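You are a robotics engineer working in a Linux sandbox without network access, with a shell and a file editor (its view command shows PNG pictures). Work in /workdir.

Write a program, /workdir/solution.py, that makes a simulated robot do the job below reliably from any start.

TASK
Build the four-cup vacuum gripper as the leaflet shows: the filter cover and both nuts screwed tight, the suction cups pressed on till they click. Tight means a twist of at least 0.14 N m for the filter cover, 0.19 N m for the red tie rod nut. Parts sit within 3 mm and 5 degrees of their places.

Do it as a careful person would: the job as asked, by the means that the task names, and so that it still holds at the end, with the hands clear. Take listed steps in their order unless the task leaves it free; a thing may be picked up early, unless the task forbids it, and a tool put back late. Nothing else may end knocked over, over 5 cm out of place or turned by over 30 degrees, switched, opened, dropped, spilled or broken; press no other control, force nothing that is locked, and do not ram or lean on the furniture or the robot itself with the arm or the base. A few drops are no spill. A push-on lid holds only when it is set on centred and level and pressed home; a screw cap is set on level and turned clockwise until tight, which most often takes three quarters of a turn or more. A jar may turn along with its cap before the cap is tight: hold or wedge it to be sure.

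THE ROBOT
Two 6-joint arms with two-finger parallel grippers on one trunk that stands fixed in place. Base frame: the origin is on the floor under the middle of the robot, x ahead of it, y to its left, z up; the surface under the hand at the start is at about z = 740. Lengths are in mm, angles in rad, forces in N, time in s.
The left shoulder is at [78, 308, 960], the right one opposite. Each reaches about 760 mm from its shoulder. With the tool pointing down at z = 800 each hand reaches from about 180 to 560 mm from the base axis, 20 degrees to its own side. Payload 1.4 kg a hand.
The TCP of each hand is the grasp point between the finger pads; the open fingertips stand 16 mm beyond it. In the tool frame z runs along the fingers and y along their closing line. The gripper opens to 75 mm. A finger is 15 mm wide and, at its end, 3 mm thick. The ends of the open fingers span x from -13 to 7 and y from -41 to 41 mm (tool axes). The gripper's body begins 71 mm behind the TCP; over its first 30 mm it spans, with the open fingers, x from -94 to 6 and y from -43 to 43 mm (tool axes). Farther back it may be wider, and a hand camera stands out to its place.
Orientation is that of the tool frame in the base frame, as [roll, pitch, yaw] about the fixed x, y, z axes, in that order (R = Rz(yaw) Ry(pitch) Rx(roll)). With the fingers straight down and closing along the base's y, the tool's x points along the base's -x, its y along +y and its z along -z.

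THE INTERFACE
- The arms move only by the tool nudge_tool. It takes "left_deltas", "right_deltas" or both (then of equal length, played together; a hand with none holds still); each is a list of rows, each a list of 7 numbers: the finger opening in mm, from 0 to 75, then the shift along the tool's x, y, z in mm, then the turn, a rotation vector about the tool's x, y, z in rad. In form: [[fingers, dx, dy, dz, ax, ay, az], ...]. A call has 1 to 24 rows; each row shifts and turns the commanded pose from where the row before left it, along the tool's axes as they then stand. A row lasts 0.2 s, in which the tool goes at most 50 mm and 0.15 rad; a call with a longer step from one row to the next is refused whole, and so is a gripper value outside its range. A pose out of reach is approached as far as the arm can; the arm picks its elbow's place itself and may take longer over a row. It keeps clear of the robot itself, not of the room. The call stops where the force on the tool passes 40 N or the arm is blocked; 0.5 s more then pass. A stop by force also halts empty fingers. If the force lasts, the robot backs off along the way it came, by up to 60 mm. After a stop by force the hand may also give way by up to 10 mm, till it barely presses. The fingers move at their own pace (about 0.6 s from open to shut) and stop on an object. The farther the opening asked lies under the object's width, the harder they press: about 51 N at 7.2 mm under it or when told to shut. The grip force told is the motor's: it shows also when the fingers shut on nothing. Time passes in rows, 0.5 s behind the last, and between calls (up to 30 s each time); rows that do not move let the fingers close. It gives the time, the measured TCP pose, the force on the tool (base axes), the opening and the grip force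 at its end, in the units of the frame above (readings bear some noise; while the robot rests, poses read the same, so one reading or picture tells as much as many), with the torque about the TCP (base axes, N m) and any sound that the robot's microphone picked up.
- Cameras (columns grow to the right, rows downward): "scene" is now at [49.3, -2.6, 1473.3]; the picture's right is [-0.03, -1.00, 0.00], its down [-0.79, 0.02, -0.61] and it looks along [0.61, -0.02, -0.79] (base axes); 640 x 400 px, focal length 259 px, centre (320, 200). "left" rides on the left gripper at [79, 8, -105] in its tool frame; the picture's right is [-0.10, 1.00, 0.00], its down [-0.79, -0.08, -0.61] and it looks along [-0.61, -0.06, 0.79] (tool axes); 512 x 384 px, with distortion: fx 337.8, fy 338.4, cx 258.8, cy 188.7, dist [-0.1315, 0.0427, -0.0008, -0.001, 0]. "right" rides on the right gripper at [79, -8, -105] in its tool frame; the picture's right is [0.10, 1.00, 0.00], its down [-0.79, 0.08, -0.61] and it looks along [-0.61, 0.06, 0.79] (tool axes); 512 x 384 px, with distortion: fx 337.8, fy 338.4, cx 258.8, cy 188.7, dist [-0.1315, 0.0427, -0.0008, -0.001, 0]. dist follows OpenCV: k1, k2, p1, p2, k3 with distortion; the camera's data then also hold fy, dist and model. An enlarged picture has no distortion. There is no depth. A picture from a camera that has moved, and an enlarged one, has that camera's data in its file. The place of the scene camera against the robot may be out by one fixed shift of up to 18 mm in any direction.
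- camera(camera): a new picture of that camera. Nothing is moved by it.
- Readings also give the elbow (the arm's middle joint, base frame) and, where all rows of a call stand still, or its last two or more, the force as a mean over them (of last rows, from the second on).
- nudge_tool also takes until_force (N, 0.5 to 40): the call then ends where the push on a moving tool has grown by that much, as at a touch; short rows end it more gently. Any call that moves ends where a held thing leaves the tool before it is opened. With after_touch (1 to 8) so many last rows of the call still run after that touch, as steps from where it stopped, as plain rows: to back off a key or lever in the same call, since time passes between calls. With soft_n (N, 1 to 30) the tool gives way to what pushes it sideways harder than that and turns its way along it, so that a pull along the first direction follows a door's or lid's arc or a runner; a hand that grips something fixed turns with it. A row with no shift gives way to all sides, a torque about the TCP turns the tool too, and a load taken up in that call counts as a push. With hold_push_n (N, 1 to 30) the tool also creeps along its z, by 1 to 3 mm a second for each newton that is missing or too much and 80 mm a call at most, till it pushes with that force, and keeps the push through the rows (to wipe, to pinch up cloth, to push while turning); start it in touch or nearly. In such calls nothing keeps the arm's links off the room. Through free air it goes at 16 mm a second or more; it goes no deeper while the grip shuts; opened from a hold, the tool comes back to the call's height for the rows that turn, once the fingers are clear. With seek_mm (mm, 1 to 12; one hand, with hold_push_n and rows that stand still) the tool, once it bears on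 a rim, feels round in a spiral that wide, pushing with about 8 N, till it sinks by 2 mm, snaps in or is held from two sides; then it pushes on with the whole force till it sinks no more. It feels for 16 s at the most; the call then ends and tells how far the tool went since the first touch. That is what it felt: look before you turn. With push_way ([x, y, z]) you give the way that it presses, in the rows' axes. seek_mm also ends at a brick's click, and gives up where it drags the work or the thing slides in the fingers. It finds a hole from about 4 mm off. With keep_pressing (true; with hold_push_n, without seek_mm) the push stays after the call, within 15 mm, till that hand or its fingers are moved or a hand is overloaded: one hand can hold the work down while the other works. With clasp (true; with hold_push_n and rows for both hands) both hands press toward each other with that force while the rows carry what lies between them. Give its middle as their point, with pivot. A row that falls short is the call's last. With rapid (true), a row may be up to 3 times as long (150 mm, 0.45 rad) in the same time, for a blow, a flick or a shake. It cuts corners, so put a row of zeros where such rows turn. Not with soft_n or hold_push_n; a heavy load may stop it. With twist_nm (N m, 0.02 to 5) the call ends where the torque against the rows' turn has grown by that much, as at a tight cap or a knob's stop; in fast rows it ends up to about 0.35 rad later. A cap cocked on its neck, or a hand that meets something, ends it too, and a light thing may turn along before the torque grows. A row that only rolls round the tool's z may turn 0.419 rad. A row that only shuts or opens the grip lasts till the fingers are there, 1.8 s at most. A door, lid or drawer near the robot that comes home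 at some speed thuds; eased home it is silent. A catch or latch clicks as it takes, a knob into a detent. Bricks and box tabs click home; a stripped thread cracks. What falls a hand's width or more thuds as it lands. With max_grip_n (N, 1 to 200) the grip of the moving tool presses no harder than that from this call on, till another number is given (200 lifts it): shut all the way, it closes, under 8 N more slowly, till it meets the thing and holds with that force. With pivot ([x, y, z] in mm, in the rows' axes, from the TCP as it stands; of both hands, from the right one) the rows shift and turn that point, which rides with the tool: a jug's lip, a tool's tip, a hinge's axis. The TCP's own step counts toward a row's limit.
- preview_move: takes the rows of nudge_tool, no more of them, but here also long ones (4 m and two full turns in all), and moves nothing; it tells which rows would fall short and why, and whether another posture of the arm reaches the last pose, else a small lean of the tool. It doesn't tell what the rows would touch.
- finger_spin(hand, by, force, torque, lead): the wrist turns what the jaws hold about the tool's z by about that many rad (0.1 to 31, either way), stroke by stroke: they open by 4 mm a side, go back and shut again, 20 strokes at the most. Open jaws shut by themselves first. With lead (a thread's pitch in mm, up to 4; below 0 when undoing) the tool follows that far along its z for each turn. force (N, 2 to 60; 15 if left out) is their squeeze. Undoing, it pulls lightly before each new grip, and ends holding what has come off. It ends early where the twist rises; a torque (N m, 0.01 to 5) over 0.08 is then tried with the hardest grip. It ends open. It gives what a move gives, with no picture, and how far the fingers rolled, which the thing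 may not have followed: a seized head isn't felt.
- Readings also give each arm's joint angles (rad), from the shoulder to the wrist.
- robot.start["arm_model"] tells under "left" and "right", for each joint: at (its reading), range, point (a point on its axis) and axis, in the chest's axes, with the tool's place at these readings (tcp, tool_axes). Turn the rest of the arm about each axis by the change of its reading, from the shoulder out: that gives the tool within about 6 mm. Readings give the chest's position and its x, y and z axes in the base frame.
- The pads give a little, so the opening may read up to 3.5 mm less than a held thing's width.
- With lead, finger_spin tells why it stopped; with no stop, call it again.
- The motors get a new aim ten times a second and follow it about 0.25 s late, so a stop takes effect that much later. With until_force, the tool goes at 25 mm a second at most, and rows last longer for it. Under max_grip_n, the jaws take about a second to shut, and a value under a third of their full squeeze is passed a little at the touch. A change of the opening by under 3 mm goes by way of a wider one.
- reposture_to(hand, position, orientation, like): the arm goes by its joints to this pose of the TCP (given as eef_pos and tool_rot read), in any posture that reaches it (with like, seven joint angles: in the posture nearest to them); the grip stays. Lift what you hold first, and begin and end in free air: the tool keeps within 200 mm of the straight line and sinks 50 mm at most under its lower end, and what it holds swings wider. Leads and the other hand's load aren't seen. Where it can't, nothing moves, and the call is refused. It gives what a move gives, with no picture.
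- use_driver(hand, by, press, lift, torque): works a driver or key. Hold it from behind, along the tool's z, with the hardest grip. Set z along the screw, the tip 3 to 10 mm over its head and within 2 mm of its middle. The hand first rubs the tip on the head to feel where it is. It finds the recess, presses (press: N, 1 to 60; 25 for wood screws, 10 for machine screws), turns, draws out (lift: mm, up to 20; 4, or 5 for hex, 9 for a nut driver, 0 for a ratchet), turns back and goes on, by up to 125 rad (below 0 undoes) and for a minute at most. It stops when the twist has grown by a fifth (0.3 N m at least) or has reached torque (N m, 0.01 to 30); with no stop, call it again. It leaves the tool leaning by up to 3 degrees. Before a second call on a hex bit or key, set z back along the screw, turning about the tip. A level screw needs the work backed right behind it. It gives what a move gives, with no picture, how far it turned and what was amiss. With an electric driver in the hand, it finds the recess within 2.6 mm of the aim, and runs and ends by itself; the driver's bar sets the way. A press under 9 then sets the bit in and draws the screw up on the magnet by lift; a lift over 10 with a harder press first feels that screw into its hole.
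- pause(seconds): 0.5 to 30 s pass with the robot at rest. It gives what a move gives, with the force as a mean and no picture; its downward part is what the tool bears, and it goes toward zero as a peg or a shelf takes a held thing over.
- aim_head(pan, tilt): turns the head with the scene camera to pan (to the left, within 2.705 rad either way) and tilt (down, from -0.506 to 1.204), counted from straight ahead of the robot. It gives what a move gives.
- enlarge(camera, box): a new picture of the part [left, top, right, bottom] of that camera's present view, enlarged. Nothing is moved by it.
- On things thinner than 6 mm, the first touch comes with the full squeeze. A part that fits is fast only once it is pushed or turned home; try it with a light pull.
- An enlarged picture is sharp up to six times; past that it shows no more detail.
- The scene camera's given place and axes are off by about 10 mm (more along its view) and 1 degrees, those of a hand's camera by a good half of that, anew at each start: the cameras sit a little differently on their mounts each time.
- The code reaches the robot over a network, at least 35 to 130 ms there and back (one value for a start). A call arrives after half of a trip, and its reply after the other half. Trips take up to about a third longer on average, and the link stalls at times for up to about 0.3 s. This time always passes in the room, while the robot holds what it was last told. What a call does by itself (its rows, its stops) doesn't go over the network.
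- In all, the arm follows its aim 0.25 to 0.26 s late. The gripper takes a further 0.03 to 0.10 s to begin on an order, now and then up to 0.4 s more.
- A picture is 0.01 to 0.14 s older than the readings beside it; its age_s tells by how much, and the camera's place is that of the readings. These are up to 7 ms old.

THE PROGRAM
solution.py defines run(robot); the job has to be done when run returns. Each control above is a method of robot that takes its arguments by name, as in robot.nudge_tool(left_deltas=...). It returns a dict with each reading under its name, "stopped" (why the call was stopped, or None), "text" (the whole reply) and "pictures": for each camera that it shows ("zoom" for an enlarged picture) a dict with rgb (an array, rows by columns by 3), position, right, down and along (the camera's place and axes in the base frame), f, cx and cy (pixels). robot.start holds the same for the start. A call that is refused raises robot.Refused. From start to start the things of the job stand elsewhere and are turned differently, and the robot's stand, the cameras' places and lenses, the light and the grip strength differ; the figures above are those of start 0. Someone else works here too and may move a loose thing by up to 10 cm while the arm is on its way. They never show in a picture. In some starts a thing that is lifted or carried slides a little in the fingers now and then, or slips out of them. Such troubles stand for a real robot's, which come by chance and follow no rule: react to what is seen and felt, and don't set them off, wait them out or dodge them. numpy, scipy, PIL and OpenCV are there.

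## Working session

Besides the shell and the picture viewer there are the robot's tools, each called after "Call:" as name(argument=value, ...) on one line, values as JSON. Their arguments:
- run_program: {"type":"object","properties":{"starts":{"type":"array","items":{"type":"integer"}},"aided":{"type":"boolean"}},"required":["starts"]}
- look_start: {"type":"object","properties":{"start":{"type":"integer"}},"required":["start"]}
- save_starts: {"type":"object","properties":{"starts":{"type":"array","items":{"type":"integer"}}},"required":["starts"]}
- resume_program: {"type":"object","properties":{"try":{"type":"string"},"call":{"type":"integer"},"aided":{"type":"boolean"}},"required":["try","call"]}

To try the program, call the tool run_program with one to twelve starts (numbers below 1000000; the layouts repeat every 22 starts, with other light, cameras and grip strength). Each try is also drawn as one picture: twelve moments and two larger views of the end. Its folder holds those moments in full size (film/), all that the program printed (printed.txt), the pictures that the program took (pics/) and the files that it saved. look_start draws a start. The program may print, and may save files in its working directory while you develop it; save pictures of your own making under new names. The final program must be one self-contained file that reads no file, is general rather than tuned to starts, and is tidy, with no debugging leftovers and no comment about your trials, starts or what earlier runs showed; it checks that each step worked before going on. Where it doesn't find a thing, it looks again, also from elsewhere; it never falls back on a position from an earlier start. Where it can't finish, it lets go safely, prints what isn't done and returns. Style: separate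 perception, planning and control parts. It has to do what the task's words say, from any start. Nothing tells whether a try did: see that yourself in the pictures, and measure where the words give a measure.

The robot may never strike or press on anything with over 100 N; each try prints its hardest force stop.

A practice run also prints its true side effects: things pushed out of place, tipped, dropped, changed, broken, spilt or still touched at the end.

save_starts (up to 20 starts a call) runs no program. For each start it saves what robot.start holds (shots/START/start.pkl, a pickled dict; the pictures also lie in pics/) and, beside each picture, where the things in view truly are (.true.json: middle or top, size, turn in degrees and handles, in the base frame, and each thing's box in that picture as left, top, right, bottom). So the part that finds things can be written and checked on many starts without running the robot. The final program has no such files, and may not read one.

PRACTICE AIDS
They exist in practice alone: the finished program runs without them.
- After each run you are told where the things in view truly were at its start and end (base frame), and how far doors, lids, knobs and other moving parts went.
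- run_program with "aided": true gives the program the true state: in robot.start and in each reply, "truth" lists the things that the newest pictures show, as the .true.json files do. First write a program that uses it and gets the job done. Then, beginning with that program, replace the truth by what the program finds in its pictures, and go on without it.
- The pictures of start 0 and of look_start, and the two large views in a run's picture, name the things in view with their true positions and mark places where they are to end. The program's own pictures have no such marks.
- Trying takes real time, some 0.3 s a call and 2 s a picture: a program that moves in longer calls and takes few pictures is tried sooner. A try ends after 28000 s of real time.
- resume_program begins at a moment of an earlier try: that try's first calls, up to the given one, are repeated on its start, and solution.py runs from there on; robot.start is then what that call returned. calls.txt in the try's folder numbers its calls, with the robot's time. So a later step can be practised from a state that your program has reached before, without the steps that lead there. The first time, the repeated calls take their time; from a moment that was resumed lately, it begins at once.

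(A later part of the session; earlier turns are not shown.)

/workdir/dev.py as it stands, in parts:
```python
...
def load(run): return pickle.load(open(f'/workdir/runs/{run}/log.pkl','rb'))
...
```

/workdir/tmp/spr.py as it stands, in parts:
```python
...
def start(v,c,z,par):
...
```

```bash
cd /workdir && cat src/h_plan.py
```

```text
# ======================================================================================
# Planning: room for the hand, grips, transfers and routes
# ======================================================================================

MARGINS = (2, 4, 7, 11, 16)
TIP, SHANK, BODY = range(3)
PLAIN, OFF_MIDDLE, ASKEW = range(3)
HEADROOM = vec(1.5, 3, 4)
SPARE_OPENING, ROOM_COST = (7, 11, 17), (0.6, 0.2, 0.0)
LEANS, FINE_LEANS = np.arange(-42, 73, 6) * RAD, np.arange(-42, 73, 3) * RAD
SKEWS, CANTS = np.arange(-45, 46, 15) * RAD, (0, -15, 15, -22, 22)
DIRECTIONS = np.arange(24) * 15 * RAD
SLANT_STEP, LONGEST_RUN = 3 * RAD, 10
HOLE_TOP = {CARRIER: 17.5, KEEPER: 8.0}
EASY_SLANT = {FLANGE: math.inf, SPRING: 22 * RAD}
SITE_AREA = np.array([(x * sx, y * sy, 0.6) for x, y in ((165, 50), (50, 80)) for sx in (1, -1) for sy in (1, -1)])
DETOURS = [(290, 100, 0.3), (330, 20, 0.3), (250, 190, 0.3), (400, 150, 0.7)]
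TRUNK_FRONT, TRUNK_TOP = 175.0, 860.0
TRAVEL_FLOOR, NO_LOAD = TABLE_Z + 68, np.zeros((0, 3))
HAND_BOXES = [((-96, -46, -101), (8, 46, -54)), ((-74, -30, -235), (-14, 30, -101)),
              ((-14, -12, -124), (80, 12, -112)), ((73, -22, -132), (92, 22, -103)), ((92, -22, -132), (102, 22, -122))]


@functools.lru_cache(maxsize=None)
def body_cloud(spacing):
    return np.concatenate([box_surface(low, high, spacing) for low, high in HAND_BOXES])


@functools.lru_cache(maxsize=None)
def hand_cloud(opening):
    """Points on the hand in the tool frame, and for each whether it belongs to a TIP, a SHANK or the BODY."""
    fingers = []
    for side in (-1, 1):
        sections = np.array(finger_sections(opening, side)[:3])
        for a, b, count, across in ((*sections[:2], 7, 4), (*sections[1:], 5, 7)):
            for near_inner, near_outer, far_outer, far_inner in np.linspace(a, b, count):
                fingers += [np.linspace(near_inner, far_inner, across), np.linspace(near_outer, far_outer, across)]
    fingers, body = np.concatenate(fingers), body_cloud(14)
    return np.r_[fingers, body], np.r_[np.where(fingers[:, 2] > -1, TIP, SHANK), np.full(len(body), BODY)]


def motor_cloud(hand, R, p, q):
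    """For a stack of tool poses, points on the underside of the motor that stands out from the wrist."""
    swing, pitch = -SIDE[hand] * q[:, 0], q[:, 1:4].sum(1) - math.pi
    along = np.c_[np.cos(swing) * np.cos(pitch), np.sin(swing) * np.cos(pitch), -np.sin(pitch)]
    middles = (R @ (-TOOL_OFFSET, 0, -TOOL_LENGTH) + p)[:, None] + vec(40, 75)[:, None] * along[:, None]
    shell = np.array([(0, 0, -34)] + [27 * heading(a) - 22 * UP for a in DIRECTIONS[::4]])
    return (middles[:, :, None] + shell).reshape(len(q), -1, 3)


def clears_trunk(hand, q):
    """For a stack of joint readings, whether the robot would let its hand go there; it keeps it well off its own body."""
    R, p = tool_poses(hand, q)
    points = hand_cloud(75)[0] @ R.transpose(0, 2, 1) + p[:, None]
    return ~((points[..., 0] < TRUNK_FRONT) & (points[..., 2] < TRUNK_TOP)).any(1)


class Relief:
    """The height of all that stands around, as seen from above, widened by each of the margins."""

    LOW, CELLS = vec(100, -800), (800, 1700)

    def __init__(self, things, pieces=()):
        pieces = list(pieces) + [thing.pose(piece) for thing in things for piece in thing.shape.pieces]
        self.layers = np.zeros((len(MARGINS), *self.CELLS), np.int16)
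        for piece in sorted(pieces, key=lambda corners: corners[:, 2].max()):
            hull = cv2.convexHull(np.round(16 * (piece[:, :2] - self.LOW)[:, ::-1]).astype(np.int32))
            height = round(10 * (piece[:, 2].max() - TABLE_Z))
            for layer, margin in zip(self.layers, MARGINS):
                cv2.fillConvexPoly(layer, hull, height, shift=4)
                cv2.polylines(layer, [hull], True, height, 2 * margin - 1, shift=4)

    def above(self, points, layer):
        """How high points are over what stands under them."""
        cells = np.clip(points[..., :2] - self.LOW + 0.5, 0, np.subtract(self.CELLS, 1)).astype(int)
        return points[..., 2] - TABLE_Z - self.layers[layer, cells[..., 0], cells[..., 1]] / 10

    def clearance(self, hand, R, p, q, opening, room):
        """For a stack of tool poses, by how much the hand could sink with margins to spare; room is 0, 1 or 2."""
        points, level = hand_cloud(round(opening))
        hand_gap = self.above(points @ R.transpose(0, 2, 1) + p[:, None], level + room) - HEADROOM[level]
        return np.minimum(hand_gap.min(1), self.above(motor_cloud(hand, R, p, q), -1).min(1) - HEADROOM[BODY])


@functools.lru_cache(maxsize=None)
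def own_relief(kind):
    thing = Thing(kind, Pose(None, (500, 0, TABLE_Z)))
    return thing.pose, Relief([thing])


def clears_itself(thing, R, p):
    """For a stack of tool poses, whether the body of the hand stays off the long thing that it holds."""
    pose, relief = own_relief(thing.kind)
    return relief.above((pose * thing.pose.inv())(body_cloud(9) @ R.transpose(0, 2, 1) + p[:, None]), 1).min(1) > 1


class Grip:
    """A tool pose at which a hand can take or leave a resting thing. Grips of the same channel whose slants
    are equal hold the thing in the same way; the slant is the angle between the fingers and its axis."""

    def __init__(self, thing, hand, hold, pose, opening, cost):
        self.thing, self.hand, self.channel, self.pose, self.opening, self.cost = thing, hand, (hand, hold.channel), pose, opening, cost
        self.slant = slant_of(pose.R.T @ thing.pose.axis)
        self.place = hold.place or thing.kind.grip_place(self.slant)


def slant_of(axis_in_tool):
    return math.atan2(-axis_in_tool[0], -axis_in_tool[2])


class Hold:
    """A way to hold a resting thing with the tool upright: the x of the fingers on the thing, their direction, the skew
    and the cant by which they turn and tilt the thing as they close, and the place that they grip if it is a shallow one."""

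    def __init__(self, channel, x, direction, skew=0.0, place=None, cant=0.0):
        self.channel, self.x, self.place = channel, x, place
        self.R, self.off_square = rot_z(direction + skew) @ rot_x(cant), abs(skew) + abs(cant)

    def cost(self, lean):
        shallow = 0.3 + 8 * lean ** 2 if self.place else 0.0
        return min((self.x / 30) ** 2, abs(self.x) / 40) + 2 * self.off_square + 0.5 * lean ** 2 + shallow


def holds_of(thing, daring):
    """The ways to hold a resting thing: PLAIN ones, those OFF_MIDDLE too, or even ASKEW."""
    def across(offsets):
        return [Hold(offset, sense * offset, thing.pose.yaw + (1 - sense) * math.pi / 2) for offset in offsets for sense in (1, -1)]

    if thing.kind is FLANGE:
        return across(range(-20, 21, 10)) + [Hold(f'neck {k % 12}', 0, thing.pose.yaw + turn, place=FLANGE_NECK)
                                                    for k, turn in enumerate(DIRECTIONS) if abs(math.sin(turn)) > 0.4]
    if not thing.kind.round:
        return across(range(-60, 61, 20) if daring else (-20, 0, 20))
    if thing.lying:
        return [Hold(0, 0, azimuth(thing.pose.axis) + turn, skew) for turn in (0, math.pi) for skew in (SKEWS if daring == ASKEW else [0.0])]
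    if daring != ASKEW:
        return [Hold(0, 0, direction) for direction in DIRECTIONS]
    return [Hold(0, 0, direction * RAD, cant=cant * RAD) for cant in CANTS for direction in range(0, 360, 10 if cant else 5)]


def other_way_round(thing):
    return thing.at(thing.pose * Pose(rot_y(math.pi), thing.kind.height * UP))


class Drag:
    """A level stroke of the shut fingers that are set into an end hole of a bar, and how the bar trails after them."""

    def __init__(self, bar, end, stroke):
        self.hole, self.stroke, self.bars = vec(end, 0, HOLE_TOP[bar.kind]), stroke, [bar]
        for step in [stroke / 8] * 8:
            pose = self.bars[-1].pose
            head, tail = pose((end, 0, 0)), pose((-0.6 * end, 0, 0))
            turn = azimuth(head + step - tail) - azimuth(head - tail)
            self.bars.append(bar.at(pose.turned_about(rot_z(turn), head).shifted(step)))


class Planner:
    """Answers questions of reach and room for the table as it stands."""

    def __init__(self, world, models, things):
        wall = world.table.frame(list(itertools.product((-400, 900), (-world.table.half - 5, -2000), (1000,))))
        trunk = np.array(list(itertools.product((0, 150), (-420, 420), (905,))))
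        kept_free = [] if world.site is None else [world.site(SITE_AREA)]
        self.world, self.models, self.things = world, models, things
        self.relief = Relief(things, [wall, trunk] + kept_free)

    def without(self, *things):
        left = [thing for thing in self.things if thing not in things]
        return self if len(left) == len(self.things) else Planner(self.world, self.models, left)

    def grips(self, thing, most_rise, lift=60.0, leans=LEANS, daring=PLAIN):
        """All grips on a resting thing from which the hand can rise by `lift`. It may have to stay higher
        than it should, by `most_rise` at the most."""
        tilt = np.eye(3) if thing.kind.round else turn_onto(UP, thing.pose.axis)
        holds = holds_of(thing, daring)
        leaning = np.array([tool_axes(0, lean) for lean in leans])
        R = np.concatenate([tilt @ hold.R @ leaning for hold in holds])
        holds, awkward = zip(*[(hold, hold.cost(lean)) for hold in holds for lean in leans])
        x, skews, heights, widths = np.transpose([(hold.x, hold.off_square, *(hold.place or thing.kind.grip_place(slant_of(axis))))
                                                  for hold, axis in zip(holds, thing.pose.axis @ R)])
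        widths = np.round(widths / np.cos(skews) + 20 * np.tan(skews), 1)
        p = thing.pose(np.c_[x, 0 * x, heights]) - R @ PAD
        found = []
        for hand, model in self.models.items():
            q = model.rough_joints(R, p)
            slack = np.minimum(joint_slack(q), joint_slack(model.rough_joints(R, p + lift * UP)))
            for width in set(widths):
                near = np.flatnonzero((slack > (0.02 if daring == ASKEW else 0.07)) & (widths == width))
                if len(near):
                    near = near[clears_trunk(hand, q[near]) & (thing.kind.round or clears_itself(thing, R[near], p[near]))]
                if not len(near):
                    continue
                openings = np.minimum(width + np.array(SPARE_OPENING), 75)
                rises = np.array([np.maximum(0, -self.relief.clearance(hand, R[near], p[near], q[near], opening, room))
                                  for room, opening in enumerate(openings)])
                costs = np.where(rises <= most_rise, np.array(ROOM_COST)[:, None] + 0.3 * rises / most_rise, np.inf)
                for k, room, cost, rise in zip(near, costs.argmin(0), costs.min(0), rises.T):
                    if np.isfinite(cost):
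                        found.append(Grip(thing, hand, holds[k], Pose(R[k], p[k] + rise[room] * UP), openings[room],
                                          cost + awkward[k] + 0.5 * ramp(slack[k], 0.4, 0.05) + self.bad_luck(hand, R[k], p[k])))
        return found

    def bad_luck(self, hand, R, p):
        """The extra cost of a grip that is like those with which a step has failed."""
        return 0.8 * sum(grip.hand == hand and norm(grip.pose.p - p) < 25 and np.trace(grip.pose.R.T @ R) > 2.85
                         for grip in self.world.failed_grips)

    def rise(self, hand, pose, opening):
        """How much higher than at this pose the hand has to stay."""
        q = self.models[hand].joints(pose)
        if joint_slack(q) < -0.05 or not clears_trunk(hand, q[None])[0]:
            return math.inf
        return max(0.0, -self.relief.clearance(hand, pose.R[None], pose.p[None], q[None], opening, 0)[0])

    def turning_range(self, thing, hand):
        """An unbroken run of upright grips on a seated screw part, in clockwise order."""
        grips = {round(azimuth(-grip.pose.R[:, 0]) / DIRECTIONS[1]) % len(DIRECTIONS): grip
                 for grip in self.grips(thing, 2.0, 40.0, [0.0]) if grip.hand == hand}
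        runs = [list(itertools.takewhile(bool, (grips.get((first - k) % len(DIRECTIONS)) for k in range(len(DIRECTIONS)))))
                for first in grips]
        run = max(runs, key=len, default=[])
        return run[max(0, len(run) - LONGEST_RUN) // 2:][:LONGEST_RUN]

    def seating_goals(self, seated, depth=0.0):
        """The grips with which a part can be put in its place, each with its cost and its tolerated tilt."""
        if seated.kind.torque:
            runs = [self.turning_range(seated, hand) for hand in self.models]
            return [(run[0], 4 / (len(run) - 1), SLANT_STEP) for run in runs if len(run) >= 4]
        shakiness = {hand: ramp(norm((seated.pose.p - shoulder(hand))[:2]), 460, 540) for hand in SIDE}
        return [(grip, grip.cost + shakiness[grip.hand] + (grip.slant / EASY_SLANT.get(seated.kind, 30 * RAD)) ** 2, SLANT_STEP)
                for grip in self.grips(seated, seated.kind.free_fall, depth + 45)]

    def resting_goals(self, kind):
        """As seating_goals, for putting a part down anywhere out of the way."""
        return [(grip, grip.cost + stopover_cost(stop), tolerated_tilt(stop))
                for stop in self.stopovers(kind) for grip in self.grips(stop, kind.grip_play, daring=OFF_MIDDLE)]

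    def free_spots(self, radius):
        """Spots on the bare table, well apart and within easy reach, that have the most room around them."""
        x, y = np.mgrid[0:Relief.CELLS[0]:5, 0:Relief.CELLS[1]:5]
        ground = np.dstack([x + Relief.LOW[0], y + Relief.LOW[1], np.full(x.shape, TABLE_Z)])
        room = 5 * cv2.distanceTransform((self.relief.layers[0, ::5, ::5] == 0).astype(np.uint8), cv2.DIST_L2, 5)
        worth = np.where(self.world.table.holds(ground, radius + 25) & (room > radius + 8), np.minimum(room, 110), -np.inf)
        reach = {hand: np.linalg.norm((ground - shoulder(hand))[..., :2], axis=-1) for hand in SIDE}
        spots = []
        for hands in [list(SIDE)] * 3 + [[hand] for hand in SIDE] * 2:
            score = worth - sum(np.maximum(0, np.abs(reach[hand] - 350) - 80) for hand in hands)
            if np.isfinite(score.max()):
                spots.append(ground[np.unravel_index(score.argmax(), score.shape)])
                worth[np.linalg.norm(ground - spots[-1], axis=-1) < 70] = -np.inf
        return spots

    def stopovers(self, kind):
        """The places and poses in which a part might be set down for a new grip."""
        if kind.round:
            return [Thing(kind, pose) for spot in self.free_spots(kind.height / 2 + 10)
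                    for pose in [kind.upright(spot)] + [kind.lying(spot, yaw) for yaw in DIRECTIONS[::2]]]
        spots = sorted((vec(x, y, TABLE_Z) for x in range(280, 561, 35) for y in range(-630, 631, 35)),
                       key=lambda spot: min(abs(norm((spot - shoulder(hand))[:2]) - 350) for hand in SIDE))
        return [thing for yaw in DIRECTIONS[:12] for side in SIDE.values() for thing in itertools.islice(
            filter(self.has_room, (Thing(kind, kind.upright(spot, yaw)) for spot in spots if side * spot[1] >= 0)), 1)]

    def has_room(self, thing):
        """Whether a long thing would rest on the bare table with some room around it."""
        points = thing.pose(footprint(thing.kind))
        return self.world.table.holds(points, 8).all() and self.relief.above(points, 3).min() > -0.5

    def taking_grips(self, thing, daring=PLAIN):
        ways = [thing, other_way_round(thing)] if thing.lying and thing.kind.reversible else [thing]
        play, leans = (thing.kind.grip_play + 1.5, FINE_LEANS) if daring else (thing.kind.grip_play, LEANS)
        planner = self.without(thing)
        return [grip for way in ways for grip in planner.grips(way, play, 60.0, leans, daring)]

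    def grip_like(self, grip, thing):
        """The grip on a thing that has been seen anew that comes closest to an earlier one, or None."""
        for daring in (PLAIN, ASKEW):
            alike = [(norm(other.pose.twist_to(grip.pose)[3:]) + 0.1 * other.cost, other) for other in self.taking_grips(thing, daring)
                     if other.channel == grip.channel and abs(wrap(other.slant - grip.slant)) < 4 * RAD
                     and norm(other.pose.twist_to(grip.pose)[3:]) < 0.3]
            if alike:
                return min(alike, key=lambda pair: pair[0])[1]
        return None

    def leaving_pose(self, load, grip):
        """The tool pose that sets a load down like the thing of a grip, and how much higher the hand has to stay."""
        righting = rotvec(turn_onto((grip.pose * load.pose).axis, grip.thing.pose.axis))
        ground = grip.thing.pose(load.shape.extremes)[:, 2].min()
        for share in (1.0, 0.6, 0.3, 0.0):
            pose = Pose(rot(share * righting) @ grip.pose.R, grip.pose.p)
            rest = load.at(pose * load.pose)
            pose = pose.shifted((grip.thing.middle - rest.middle) * (1, 1, 0) + (ground - rest.pose(load.shape.extremes)[:, 2].min()) * UP)
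            rise = self.rise(grip.hand, pose, grip.opening)
            if rise < 2.0:
                break
        return (pose, rise) if rise < 15 else (grip.pose, 3.0)

    def hindrance(self, things):
        """A part that can be set aside and stands close to one of the things; best one whose removal frees it."""
        world, pairs = self.world, []
        for thing, other in itertools.product(things, world.loose):
            gap = cdist(outline_of(thing)[:, :2], outline_of(other)[:, :2]).min()
            if other is not thing and gap < 170:
                frees = thing is not world.assembly and self.without(thing, other).taking_grips(thing, ASKEW)
                pairs.append((gap - 200 * bool(frees), other))
        for cost, other in sorted(pairs, key=lambda pair: pair[0]):
            planner = self if other.kind.round else self.without(other)
            if cost < 80 and planner.transfer([other], planner.resting_goals(other.kind)):
                return other
        return None

    def transfer(self, things, goals):
        """The first leg of the cheapest way to bring one of the things to one of the goals, by way of
        stopovers if need be: its cost, the thing, the grip that takes it and the grip that leaves it; or None."""
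        def takes(daring):
            return [(thing, grip) for thing in things for grip in self.taking_grips(thing, daring)]

        plain = takes(PLAIN)
        best = cheapest_leg(plain, goals)
        if not goals or best and best[0] < 1.3 + min(goal[1] for goal in goals):
            return best
        rests, leaves = self.resting_goals(things[0].kind), goals
        for _ in range(3):
            onward, remaining = onward_costs(leaves), collections.defaultdict(lambda: math.inf)
            for grip, _, _ in rests:
                remaining[grip.thing] = min(remaining[grip.thing], grip.cost + onward(grip)[0])
            leaves = goals + [(grip, cost + remaining[grip.thing], tilt) for grip, cost, tilt in rests]
        return cheapest_leg(plain, leaves) or cheapest_leg(takes(ASKEW), leaves)

    def drag(self, bar):
        """The first stroke of the best way, of one or two, to pull a bar within easy reach: the drag, the hand, and
        its pose at the start; or None."""
        @functools.lru_cache(maxsize=None)
        def start_of(drag):
            return min((start for hand in SIDE for start in self.drag_starts(drag, hand)), key=lambda start: start[0], default=None)

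        def cost(way):
            return max(remoteness(way[-1].bars[-1]), 520) + sum(15 + norm(drag.stroke) / 10 for drag in way)

        ways = [[first] + second for first in self.free_drags(bar) for second in [[]] + [[drag] for drag in self.free_drags(first.bars[-1])]]
        for way in sorted(ways, key=cost):
            if cost(way) < remoteness(bar) and all(map(start_of, way)):
                return (way[0], *start_of(way[0])[1:])
        return None

    def free_drags(self, bar):
        """The drags in which a bar trails behind the fingers, stays on the table and meets nothing."""
        def is_free(drag):
            points = np.array([each.pose(footprint(bar.kind)[::3]) for each in drag.bars[1:]])
            return self.world.table.holds(points, 10).all() and self.relief.above(points, 0).min() > -3

        return filter(is_free, (Drag(bar, end, length * heading(direction)) for end in STATIONS[2:] for direction in DIRECTIONS
                                for length in (70, 120, 170, 220) if end * bar.pose.R[:, 0] @ heading(direction) > -25))

    def drag_starts(self, drag, hand):
        """The tool poses, with their cost and the hand, from which a drag can be carried out."""
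        directions, leans = np.transpose(list(itertools.product(DIRECTIONS, LEANS)))
        R = np.array([tool_axes(*angles) for angles in zip(directions, leans)])
        corners = np.c_[np.where(leans > 0, FINGER[0][1], FINGER[0][2]), 0 * leans, np.full(len(R), FINGER[0][0])]
        p = drag.bars[0].pose(drag.hole) - np.einsum('kij,kj->ki', R, corners)
        fine, slack = np.arange(len(R)), np.full(len(R), math.inf)
        for share, lift in itertools.product(np.linspace(0, 1, 6), (3, 60)):
            moved = p[fine] + share * drag.stroke + lift * UP
            q = self.models[hand].rough_joints(R[fine], moved)
            slack[fine] = np.minimum(slack[fine], joint_slack(q))
            near = slack[fine] > 0.05
            if not near.any():
                return []
            fine = fine[near][clears_trunk(hand, q[near]) & (self.relief.clearance(hand, R[fine][near], moved[near], q[near], 0, 0) > 0)]
        return [(abs(abs(leans[k]) - 0.5) + ramp(slack[k], 0.4, 0.05), hand, Pose(R[k], p[k])) for k in fine]

    def ladder(self, hand, q):
        """Readings that lift the tool step by step: straight up, then drawing it in, and at last from the shoulder alone."""
        model, rungs = self.models[hand], [q]
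        pose = model.tool(q)
        inward = unit((shoulder(hand) - pose.p) * (1, 1, 0))
        for lift in range(30, 271, 30):
            tries = [model.joints(pose.shifted(lift * UP + back * inward)) for back in range(0, max(1, lift - 50), 15)]
            rungs += [q for q in tries if joint_slack(q) > 0][:1]
        while len(rungs) < 8:
            rungs.append(rungs[-1] - (0, 0.08, 0, 0, 0, 0))
        return rungs

    def is_clear(self, hand, start, end, opening, load, gap=12):
        """Whether the hand and the points of its load stay well clear on a straight line of the joints."""
        q = np.linspace(start, end, 2 + int(np.abs(end - start).max() / 0.04))
        R, p = self.models[hand].rough_tools(q)
        points = np.r_[hand_cloud(round(opening))[0], load] @ R.transpose(0, 2, 1) + p[:, None]
        points = np.concatenate([points, motor_cloud(hand, R, p, q)], axis=1)
        return points[..., 2].min() > TRAVEL_FLOOR and self.relief.above(points, -1).min() > gap and clears_trunk(hand, q).all()

    def route(self, hand, start, end, opening, load, detour=True):
        """Corners, as joint readings, of a way up from one place, across and down to another; or None."""
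        def is_clear(a, b):
            return self.is_clear(hand, a, b, opening, load)

        up, down = self.ladder(hand, start), self.ladder(hand, end)
        clear_up, clear_down = ([k for k, q in enumerate(rungs) if is_clear(q, q)] for rungs in (up, down))
        for i, j in sorted(itertools.product(clear_up, clear_down), key=sum):
            if is_clear(up[i], down[j]):
                return [up[1:i + 1], [down[j]], down[:j][::-1]]
        swings = -SIDE[hand] * vec((start[0] + end[0]) / 2, start[0], end[0])
        for swing, (reach, height, lean) in itertools.product(swings, DETOURS * detour):
            via = self.models[hand].joints(Pose(tool_axes(swing, lean), shoulder(hand) + reach * heading(swing) + height * UP))
            out = self.route(hand, start, via, opening, load, False)
            back = out and self.route(hand, via, end, opening, load, False)
            if back:
                return out + back
        return None


def outline_of(thing):
    """Points that cover a thing as seen from above."""
    return thing.pose(np.concatenate(thing.shape.pieces) if thing.kind.round else footprint(thing.kind))


def remoteness(bar):
    """The distance of a bar from the nearer shoulder, and more if it lies crosswise."""
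    sights = [(bar.middle - shoulder(hand)) * (1, 1, 0) for hand in SIDE]
    return min(norm(sight) + 170 * (unit(sight) @ bar.pose.R[:, 1]) ** 2 for sight in sights)


def stopover_cost(thing):
    return 1.0 + (0.5 if thing.lying else thing.kind.topple_cost)


def tolerated_tilt(thing):
    """How far from its resting pose a part may be tilted as it is let go."""
    return 27 * RAD if thing.lying else thing.kind.steadiness


def onward_costs(leaves):
    """From (grip, cost, tolerated tilt) of the ways to leave a part, a function that gives the cost of the
    best of them, and its grip, for a part that has been taken with some grip."""
    table, turn = {}, round(2 * math.pi / SLANT_STEP)
    for grip, cost, tolerance in leaves:
        most = round(tolerance / SLANT_STEP)
        for off in range(-most, most + 1):
            key = grip.channel, (round(grip.slant / SLANT_STEP) + off) % turn
            total = cost + 0.6 * (off / max(most, 1)) ** 2
            if total < table.get(key, (math.inf,))[0]:
                table[key] = total, grip
    return lambda grip: table.get((grip.channel, round(grip.slant / SLANT_STEP) % turn), (math.inf, None))


def cheapest_leg(takes, leaves):
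    onward = onward_costs(leaves)
    legs = [(grip.cost + onward(grip)[0], thing, grip, onward(grip)[1]) for thing, grip in takes if onward(grip)[1]]
    return min(legs, key=lambda leg: leg[0], default=None)


def building_sites(world, models):
    """Poses of the flange at which the arms can screw on it, best first, with the loose parts in the way of each."""
    fixed = Planner(world, models, world.boards + [world.leaflet])
    outlines = [outline_of(part) for part in world.loose]
    sites = []
    for x, y, yaw in itertools.product(range(300, 441, 10), range(-140, 141, 10), range(60, 121, 10)):
        flange = Thing(FLANGE, Pose(rot_z(yaw * RAD), (x, y, TABLE_Z)))
        reaches = [sorted(norm((flange.pose((along, 0, 0)) - shoulder(hand))[:2]) for hand in SIDE) for along in (-ROD_X, 0, ROD_X)]
        if max(reach[0] for reach in reaches) > 445 or not fixed.has_room(flange):
            continue
        gaps = []
        for outline in outlines:
            local = np.abs(flange.pose.inv()(outline)[:, :2])
            gaps.append(min(np.linalg.norm(np.maximum(local - (135, 24), 0), axis=1).min(), np.hypot(*local.T).min() - 45))
        cost = sum((1.5 + part.kind.topple_cost + 3 * (not part.kind.round)) if gap < 28 else 0.8 * ramp(gap, 80, 28)
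                   for part, gap in zip(world.loose, gaps))
        cost += sum(ramp(near, 400, 445) + ramp(far, 440, 600) for near, far in reaches) + abs(yaw - 90) / 60
        cost += sum(ramp(world.table.frame.inv()(flange.pose((end, 0, 0)))[0], 70, 0) for end in STATIONS[2:])
        sites.append((cost, flange, [part for part, gap in zip(world.loose, gaps) if gap < 28]))
    return sorted(sites, key=lambda site: site[0])


def viewpoints(planner, hand, landmarks, count):
    """Joint readings, as unlike each other as can be, at which the hand's camera looks at one of the landmarks."""
    model, gaze, found = planner.models[hand], unit((-0.45, 0, 0.9)), []
    for landmark, direction, lean, distance in itertools.product(landmarks, DIRECTIONS, (-0.4, -0.1, 0.2, 0.5), (280, 340)):
        R = tool_axes(direction, lean)
        pose = Pose(R, landmark - R @ (distance * gaze + model.mount.p))
        q = model.joints(pose)
        if joint_slack(q) > 0.15 and pose.p[2] > TABLE_Z + 130 and planner.is_clear(hand, q, q, 75, NO_LOAD, 40):
            found.append(q)
    found = np.array(found).reshape(-1, 6)
    weighted, chosen = found * (2, 1, 1, 1, 1.5, 0.6), []
    apart = -np.linalg.norm(weighted - weighted.mean(0), axis=1)
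    for k in range(min(count, len(found))):
        chosen.append(apart.argmax())
        apart = np.linalg.norm(weighted[:, None] - weighted[chosen], axis=2).min(1)
    return found[chosen]
```

```bash
cd /workdir && sed -n 1,125p src/d_view.py; cat src/f_calibrate.py
```

```text
# ======================================================================================
# Perception: pictures, and fitting solid models to their edges
# ======================================================================================

OUTLINE_STEP = 4.0


class View:
    """An undistorted picture, the pose of its camera and whatever else hides things in it."""

    def __init__(self, picture, pose, balance=(1, 1, 1), screens=()):
        self.picture, self.balance = picture, balance
        self.rgb = np.asarray(picture['rgb'], np.float32) * np.asarray(balance, np.float32)
        self.glare = picture.get('glare', np.max(picture['rgb'], axis=-1) > 252)
        self.f = float(picture['f'])
        self.centre = vec(picture['cx'] - 0.5, picture['cy'] - 0.5)
        self.size = vec(self.rgb.shape[1], self.rgb.shape[0])
        self.pose = pose
        self.screens = list(screens)
        self.smooth = cv2.GaussianBlur(self.rgb, (0, 0), 0.7)

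    def reduced(self, factor):
        """The same view with so many times fewer pixels each way."""
        if factor == 1:
            return self
        width, height = (self.size // factor).astype(int)

        def shrink(image):
            image = np.asarray(image, np.float32)[:height * factor, :width * factor]
            return cv2.resize(image, (width, height), interpolation=cv2.INTER_AREA)

        picture = {key: self.picture[key] / factor for key in ('f', 'cx', 'cy')}
        picture.update(rgb=shrink(self.picture['rgb']), glare=shrink(self.glare) > 0.6)
        return View(picture, self.pose, self.balance, self.screens)

    def project(self, points):
        local = (np.asarray(points, float) - self.pose.p) @ self.pose.R
        return local[..., :2] / np.maximum(local[..., 2:], 1.0) * self.f + self.centre

    def rays(self, pixels):
        flat = (np.asarray(pixels, float) - self.centre) / self.f
        rays = np.concatenate([flat, np.ones(flat.shape[:-1] + (1,))], axis=-1) @ self.pose.R.T
        return rays / np.linalg.norm(rays, axis=-1, keepdims=True)

    def on_level(self, pixels, z):
        rays = self.rays(pixels)
        return self.pose.p + rays * ((z - self.pose.p[2]) / np.minimum(rays[..., 2:], -0.02))

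    def scale(self, point):
        """Pixels per mm at a point."""
        return self.f / max(float((point - self.pose.p) @ self.pose.axis), 30.0)

    def holds(self, pixels, margin=0.0):
        return np.all((pixels >= margin) & (pixels <= self.size - 1 - margin), axis=-1)

    def sample(self, image, pixels):
        pixels = pixels.astype(np.float32)
        return cv2.remap(image, pixels[..., 0], pixels[..., 1], cv2.INTER_LINEAR, borderMode=cv2.BORDER_REPLICATE)

    def occluders(self):
        """The screens are fixed to the camera; here they are in the base frame."""
        return [(shape, self.pose * pose) for shape, pose in self.screens]


def stitch(pictures):
    """One picture from overlapping enlargements of a camera at rest, with their brightness evened out."""
    first = pictures[0]
    corners = np.round([(first['cx'] - p['cx'], first['cy'] - p['cy']) for p in pictures]).astype(int)
    low = corners.min(0)
    height, width = first['rgb'].shape[:2]
    size = corners.max(0) - low + (width, height)
    canvas, glare = np.zeros((size[1], size[0], 3), np.float32), np.zeros(size[::-1], bool)
    for picture, (u, v) in zip(pictures, corners - low):
        tile, place = picture['rgb'].astype(np.float32), np.s_[v:v + height, u:u + width]
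        shared = (canvas[place][..., 1] > 30) & (tile[..., 1] > 30) & (tile.max(-1) < 250) & ~glare[place]
        glare[place] = tile.max(-1) > 252
        if shared.sum() > 500:
            tile *= np.median(canvas[place][shared][:, 1] / tile[shared][:, 1])
        canvas[place] = tile
    return dict(rgb=canvas, glare=glare, f=first['f'], cx=first['cx'] - low[0], cy=first['cy'] - low[1])


def table_balance(view, ground):
    """The gains that make the table grey, from points most of which lie bare on it."""
    pixels = view.project(ground)
    u, v = pixels[view.holds(pixels, 2)].astype(int).T
    rgb = view.smooth[v, u] / view.balance
    usable = ~view.glare[v, u] & (rgb[:, 1] > 0.6 * np.percentile(rgb[:, 1], 75))
    ratios = np.log((rgb[usable] + 1) / (rgb[usable, 1:2] + 1))
    crowd = (np.linalg.norm(ratios[:, None] - ratios[None, ::5], axis=-1) < 0.025).sum(1)
    return np.exp(-np.median(ratios[np.linalg.norm(ratios - ratios[crowd.argmax()], axis=1) < 0.04], axis=0))


class Outline:
    """Samples of the edges of some bodies that are visible in a view."""

    def __init__(self, view, bodies, others=(), step=OUTLINE_STEP, margin=3):
        eye = view.pose.p
        points, tangents, owner, index = [], [], [], []
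        for k, (shape, pose) in enumerate(bodies):
            spacing = 2.0 ** (round(2 * math.log2(step / view.scale(pose(shape.middle)))) / 2)
            p, t = shape.edges(pose.R.T @ (eye - pose.p), spacing)
            points.append(pose(p))
            tangents.append(t @ pose.R.T)
            owner.append(np.full(len(p), k))
            index.append(np.arange(len(p)))
        points, tangents, owner, index = (np.concatenate(a) for a in (points, tangents, owner, index))
        pixels = view.project(points)
        along = view.project(points + 0.1 * tangents) - pixels
        length = np.linalg.norm(along, axis=1)
        depth = (points - eye) @ view.pose.axis
        keep = np.flatnonzero(view.holds(pixels, margin) & (depth > 30) & (length * depth > 0.025 * view.f))
        points, pixels, owner, index = points[keep], pixels[keep], owner[keep], index[keep]
        normals = along[keep][:, ::-1] * (1, -1) / length[keep, None]
        distance = np.linalg.norm(points - eye, axis=1)
        reach = np.clip(0.25 * view.f / distance, 0.6, 1.5)[:, None]
        everything = list(bodies) + list(others)
        sides = [cast_all(everything, eye, view.rays(pixels + s * reach * normals)) for s in (-1, 1)]
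        slack = 0.8 + 2.5 * reach[:, 0] * distance / view.f
        seen = np.maximum(sides[0][0], sides[1][0]) > distance - slack
        for s in (-1, 1):
            hidden = cast_all(view.occluders(), eye, view.rays(pixels + s * 2.5 * normals))[0]
            seen &= hidden > distance


# ======================================================================================
# Perception: where the hands and their cameras truly are
# ======================================================================================

class ArmModel:
    """Takes the joint readings of an arm to the true poses of its tool and its camera. It learns the
    joints' zero errors, their sag under weight, the place of the arm and the seat of the camera."""

    ZEROS, PLACE, SAG, SEAT = slice(0, 6), slice(6, 12), slice(12, 16), slice(16, 22)
    USUAL = np.r_[np.zeros(12), 0.0, 0.0, 0.09, 0.13, np.zeros(6)]
    SPREAD = np.r_[0.02, 0.03, 0.03, 0.05, 0.04, 0.05, [22] * 3, [0.02] * 3, 0.02, 0.02, 0.04, 0.04, [4] * 3, [0.008] * 3]
    ROUGHNESS = vec(0.6, 0.6, 0.6, 0.003, 0.003, 0.003)
    GAZE = Pose(None, (0, 0, 230))

    def __init__(self, hand):
        self.hand = hand
        self.forget()

    def forget(self):
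        self.sightings, self.seat_seen, self.seat_weight = [], nominal_mount(self.hand), np.zeros((6, 6))
        self.adopt(self.USUAL)

    def adopt(self, values):
        self.values = values
        self.place = Pose(None, shoulder(self.hand)).nudged(values[self.PLACE]) * Pose(None, -shoulder(self.hand))
        self.mount = nominal_mount(self.hand).nudged(values[self.SEAT])

    def bend(self, q):
        """How far the joints truly stand from their readings."""
        frames = arm_frames(self.hand, q)
        weight_at = frames[-1]((-40, 0, -90))
        axes = [frames[1].R[:, 1]] * 3 + [SIDE[self.hand] * frames[4].R[:, 0]]
        levers = [axis[1] * (weight_at - frame.p)[0] - axis[0] * (weight_at - frame.p)[1]
                  for axis, frame in zip(axes, frames[1:5])]
        return self.values[self.ZEROS] + np.r_[0, self.values[self.SAG] * levers / 1000, 0]

    def tool(self, q):
        return self.place * tool_pose(self.hand, q + self.bend(q))

    def camera(self, q):
        return self.tool(q) * self.mount

    def joints(self, pose):
        """The readings at which the tool has this pose; NaN if there are none."""
        local = self.place.inv() * pose
        true = joints_for(self.hand, local.R, local.p)
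        return true - self.bend(true - self.bend(true))

    def rough_tools(self, q):
        """As tool, for a stack of readings along a way: the rotations and the positions."""
        R, p = tool_poses(self.hand, q + np.linspace(self.bend(q[0]), self.bend(q[-1]), len(q)))
        return self.place.R @ R, self.place(p)

    def rough_joints(self, R, p):
        """As joints, for a stack of poses and without the sag."""
        back = self.place.inv()
        return joints_for(self.hand, back.R @ R, back(p)) - self.values[self.ZEROS]

    def learn_seat(self, mount, information):
        self.seat_seen, self.seat_weight = mount, np.linalg.cholesky(information + 1e-9 * np.eye(6)).T
        self.refit()

    def learn(self, q, camera, information):
        """Enters a camera pose that was measured at these readings, with its information about the gaze point."""
        spread = np.linalg.inv(information + 1e-6 * np.eye(6)) + np.diag(self.ROUGHNESS ** 2)
        self.sightings.append((q, camera * self.GAZE, np.linalg.cholesky(np.linalg.inv(spread)).T))
        self.refit()

    def misfits(self):
        return [weight @ (self.camera(q) * self.GAZE).twist_to(seen) for q, seen, weight in self.sightings]

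    def refit(self):
        def residuals(x):
            self.adopt(self.USUAL + x * self.SPREAD)
            softened = [m / (1 + m @ m / 25) ** 0.25 for m in self.misfits()]
            return np.concatenate([x, self.seat_weight @ self.mount.twist_to(self.seat_seen)] + softened)

        residuals(least_squares(residuals, (self.values - self.USUAL) / self.SPREAD, method='lm', ftol=1e-4).x)


def camera_shifted(view, shift):
    """The pose of a camera that has been turned so that its picture moves by so many pixels."""
    return Pose(turn_onto(view.rays(view.centre + shift), view.rays(view.centre)) @ view.pose.R, view.pose.p)


def locate_camera(view, landmarks, others, lost):
    """The fit that puts the camera of a view right among known bodies. If it is lost, it first
    slides and turns their image over the picture."""
    if lost:
        evidence, start, tries = Evidence(view, 4), view.pose, []
        for roll in np.arange(-6, 6.1, 1.5) * RAD:
            evidence.view.pose = start * Pose(rot_z(roll))
            worth, _, shift = evidence.slide(landmarks, 20, 0.3)
            tries.append((worth, camera_shifted(evidence.view, shift)))
        view.pose = max(tries, key=lambda t: t[0])[1]
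    for reaches in ((16, 12, 10, 8, 6, 5) if lost else (8, 6, 4), (4, 3, 2, 2)):
        gaze = view.pose * ArmModel.GAZE
        fit = fit_edges([view], landmarks, others, reaches, pose_prior(12, 0.05), gaze.p)
        view.pose = fit.motion.inv() * view.pose
    return fit


def locate_fingers(shots, mount):
    """The seat of a hand's camera from (picture, opening) pairs in which the fingers stand out against
    the table: its pose in the tool frame, the information about it, and the share of edges that agree."""
    views = [(View(picture, mount), [(finger_shape(opening), Pose())]) for picture, opening in shots]
    evidence = Evidence(views[0][0], 1)
    shift = evidence.slide(views[0][1], 40, 20.0)[2]
    seat = mount.shifted(140 * (evidence.view.rays(evidence.view.centre) - evidence.view.rays(evidence.view.centre + shift)))
    prior = pose_prior(4, 0.008)
    for reach in (10, 8, 6, 4, 3, 2, 2, 2):
        rows = []
        for view, fingers in views:
            view.pose = seat
            outline = Outline(view, fingers)
            rows.append((-edge_jacobian(view, outline, seat.p), *find_edges(view, outline, reach)))
        step, information, support = solve_edges(rows, reach, prior, mount.twist_to(seat))
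        seat = seat.nudged(step)
    return seat, information, support
```

Call:
save_starts(starts=[20,21,43,65])

```text
shots/20: start.pkl, pics/000_scene.true.json, pics/000_right.true.json, pics/000_left.true.json
shots/21: start.pkl, pics/000_scene.true.json, pics/000_right.true.json, pics/000_left.true.json
shots/43: start.pkl, pics/000_scene.true.json, pics/000_right.true.json, pics/000_left.true.json
shots/65: start.pkl, pics/000_scene.true.json, pics/000_right.true.json, pics/000_left.true.json
```

```bash
cd /workdir && python3 - <<'E'
import json,pickle,glob
for k in (21,43,65):
    d=pickle.load(open(f'shots/{k}/start.pkl','rb')); print(k,d.get('head pan, tilt'),d['left_eef_pos'],d['right_eef_pos'], d['pictures']['scene']['position'])
T=json.load(open('shots/21/pics/000_scene.true.json'))
print(T.keys())
for t in T['things']: print({k:v for k,v in t.items() if k in('name','centre','yaw','tilt','size')})
E
cat tmp/scan.py; cat dev.py; cat py; grep -n "def grips" -A3 src/h_plan.py | head -5; python3 - <<'E'
import cv2
ims=[cv2.imread(f'/workdir/shots/{k}/pics/000_scene.png') for k in (21,43,65,20)]
import numpy as np
cv2.imwrite('/workdir/tmp/a.png',np.vstack([np.hstack(ims[:2]),np.hstack(ims[2:])]))
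E
```

```text
21 [0.836, 1.058] [268.1, 323.5, 961.8] [267.2, 52.1, 960.8] [   9.1   61.  1460. ]
43 [0.841, 0.99] [266.3, 405.0, 1021.3] [270.0, 39.3, 961.1] [  13.    66.  1465.8]
65 [0.812, 0.967] [156.7, 546.2, 960.8] [272.4, 18.0, 962.0] [  16.3   65.5 1467.8]
dict_keys(['time_s', 'things'])
{'name': 'gripper flange', 'centre': [247.0, 421.0, 796.0], 'size': [200.0, 104.0, 112.0], 'yaw': -52.0, 'tilt': 0}
{'name': 'filter element', 'centre': [317.0, 483.0, 753.0], 'size': [17.0, 17.0, 26.0], 'yaw': -99.0, 'tilt': 0}
{'name': 'spacer tube', 'centre': [-2.0, 736.0, 770.0], 'size': [22.0, 21.0, 44.0], 'yaw': -80.0, 'tilt': 0}
{'name': 'spacer tube', 'centre': [49.0, 660.0, 770.0], 'size': [22.0, 21.0, 44.0], 'yaw': 57.0, 'tilt': 0}
{'name': 'carrier bar', 'centre': [319.0, 656.0, 758.0], 'size': [270.0, 32.0, 36.0], 'yaw': -43.0, 'tilt': 0}
{'name': 'keeper bar', 'centre': [252.0, 633.0, 751.0], 'size': [270.0, 28.0, 8.0], 'yaw': -40.0, 'tilt': 3}
{'name': 'coil spring', 'centre': [410.0, 127.0, 758.0], 'size': [18.0, 17.0, 20.0], 'yaw': 15.0, 'tilt': 0}
{'name': 'cup plunger', 'centre': [433.0, 177.0, 778.0], 'size': [20.0, 20.0, 61.0], 'yaw': -111.0, 'tilt': 0}
{'name': 'coil spring', 'centre': [410.0, 484.0, 750.0], 'size': [18.0, 17.0, 20.0], 'yaw': 139.0, 'tilt': 0}
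{'name': 'cup plunger', 'centre': [523.0, 407.0, 770.0], 'size': [20.0, 20.0, 61.0], 'yaw': 135.0, 'tilt': 0}
{'name': 'coil spring', 'centre': [505.0, 20.0, 749.0], 'size': [18.0, 17.0, 20.0], 'yaw': -131.0, 'tilt': 90}
{'name': 'cup plunger', 'centre': [576.0, 360.0, 770.0], 'size': [20.0, 20.0, 61.0], 'yaw': -165.0, 'tilt': 0}
{'name': 'coil spring', 'centre': [778.0, 360.0, 750.0], 'size': [18.0, 17.0, 20.0], 'yaw': -124.0, 'tilt': 0}
{'name': 'cup plunger', 'centre': [409.0, 413.0, 770.0], 'size': [20.0, 20.0, 61.0], 'yaw': -117.0, 'tilt': 0}
{'name': 'filter cover', 'centre': [-77.0, 614.0, 760.0], 'size': [32.0, 32.0, 24.0], 'yaw': 84.0, 'tilt': 0}
{'name': 'red tie rod nut', 'centre': [308.0, 270.0, 755.0], 'size': [26.0, 26.0, 31.0], 'yaw': -23.0, 'tilt': 0}
from dev import *
def scan(k):
    f=glob.glob(f'/workdir/runs/01[12]_start{k}/scan.pkl')[0]; pic,R,p=pickle.load(open(f,'rb')); pic['rgb']=pic['rgb'].astype(np.float32); return pic,Pose(R,p)
KINDS={k.name:k for k in BOARDS+[LEAFLET,FLANGE,CARRIER,KEEPER]+list(ROUND_KINDS)}
def dump_world(w): return dict(table=w.table.__dict__,scene=w.scene_pose,things=[(t.kind.name,t.pose) for t in w.things()])
def load_world(k):
    d=pickle.load(open(f'/workdir/tmp/world{k}.pkl','rb')); w=World(); w.table=Table.__new__(Table); w.table.__dict__.update(d['table']); w.scene_pose=d['scene']
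    T=[Thing(KINDS[n],p) for n,p in d['things']]; w.boards,w.leaflet,w.assembly,w.loose=T[:2],T[2],T[3],T[4:]; return w
if __name__=='__main__':
    for k in map(int,sys.argv[1:]):
        t0=time.time(); w=World(); v=w.read(*scan(k)); pickle.dump(dump_world(w),open(f'tmp/world{k}.pkl','wb'))
        L=w.table.frame.inv()*w.leaflet.pose
        print(k,'%.0fs'%(time.time()-t0),'front',w.table.frame.p[:2].round(),round(w.table.half),'leaflet',L.p[:2].round(),round(L.yaw/RAD),[(kd.name,w.missing(kd)) for kd in ROUND_KINDS+(CARRIER,KEEPER) if w.missing(kd)],[(t.kind.name,'lying' if t.lying else 'inv') for t in w.loose if t.lying or t.inverted],flush=True)
        cv2.imwrite(f'tmp/scan{k}.jpg',draw(v,w.bodies())[...,::-1],[1,92])
import sys,pickle,glob,os,time
import numpy as np
np.set_printoptions(precision=2,suppress=True,linewidth=200)
for _f in sorted(glob.glob('/workdir/src/*.py')):
    exec(compile(open(_f).read(),_f,'exec'),globals())
from mont import mont
def load(run): return pickle.load(open(f'/workdir/runs/{run}/log.pkl','rb'))
def readpose(r,h): return Pose(Rotation.from_euler('xyz', r[h+'_tool_rot']).as_matrix(), r[h+'_eef_pos'])
def readq(r,h): return np.delete(np.array(r[h+'_joint angles']),2)
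def campose(p): return Pose(Rotation.from_matrix(np.c_[p['right'],p['down'],p['along']]).as_matrix(),p['position'])
def draw(view,bodies,others=(),z=1,g=.8,im=None,col=(255,0,255)):
    if im is None:
        im=(255*np.clip(view.rgb/np.percentile(view.rgb,99.5),0,1)**g).astype(np.uint8); im=cv2.resize(im,None,fx=z,fy=z,interpolation=cv2.INTER_CUBIC)
    if bodies:
        o=Outline(view,bodies,others,3)
        for p in (o.pixels+.5)*z-.5: im[int(round(p[1])),int(round(p[0]))]=col
    return im
import io
_h=open('/workdir/exp/hooks.py').read()
exec(_h[_h.index('KINDS = {'):_h.index('def resumed')])
def rec(f):
    d=pickle.load(open(f,'rb')); w=restore_world(World(),d['state']); a=d['state']['arms'][d['hand']]; m=restore_model(ArmModel(d['hand']),a)
    v=View(d['picture'],Pose(*d['pose']),a['balance'],[(hand_shape(d['width'],0.7),m.mount.inv())])
    return w,m,v,d,_T(a['load'])
#!/bin/bash
cd /workdir; PYTHONPATH=/workdir:$PYTHONPATH OMP_NUM_THREADS=1 OPENBLAS_NUM_THREADS=1 exec python3 "$@"
173:    def grips(self, thing, most_rise, lift=60.0, leans=LEANS, daring=PLAIN):
174-        """All grips on a resting thing from which the hand can rise by `lift`. It may have to stay higher
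175-        than it should, by `most_rise` at the most."""
176-        tilt = np.eye(3) if thing.kind.round else turn_onto(UP, thing.pose.axis)
```

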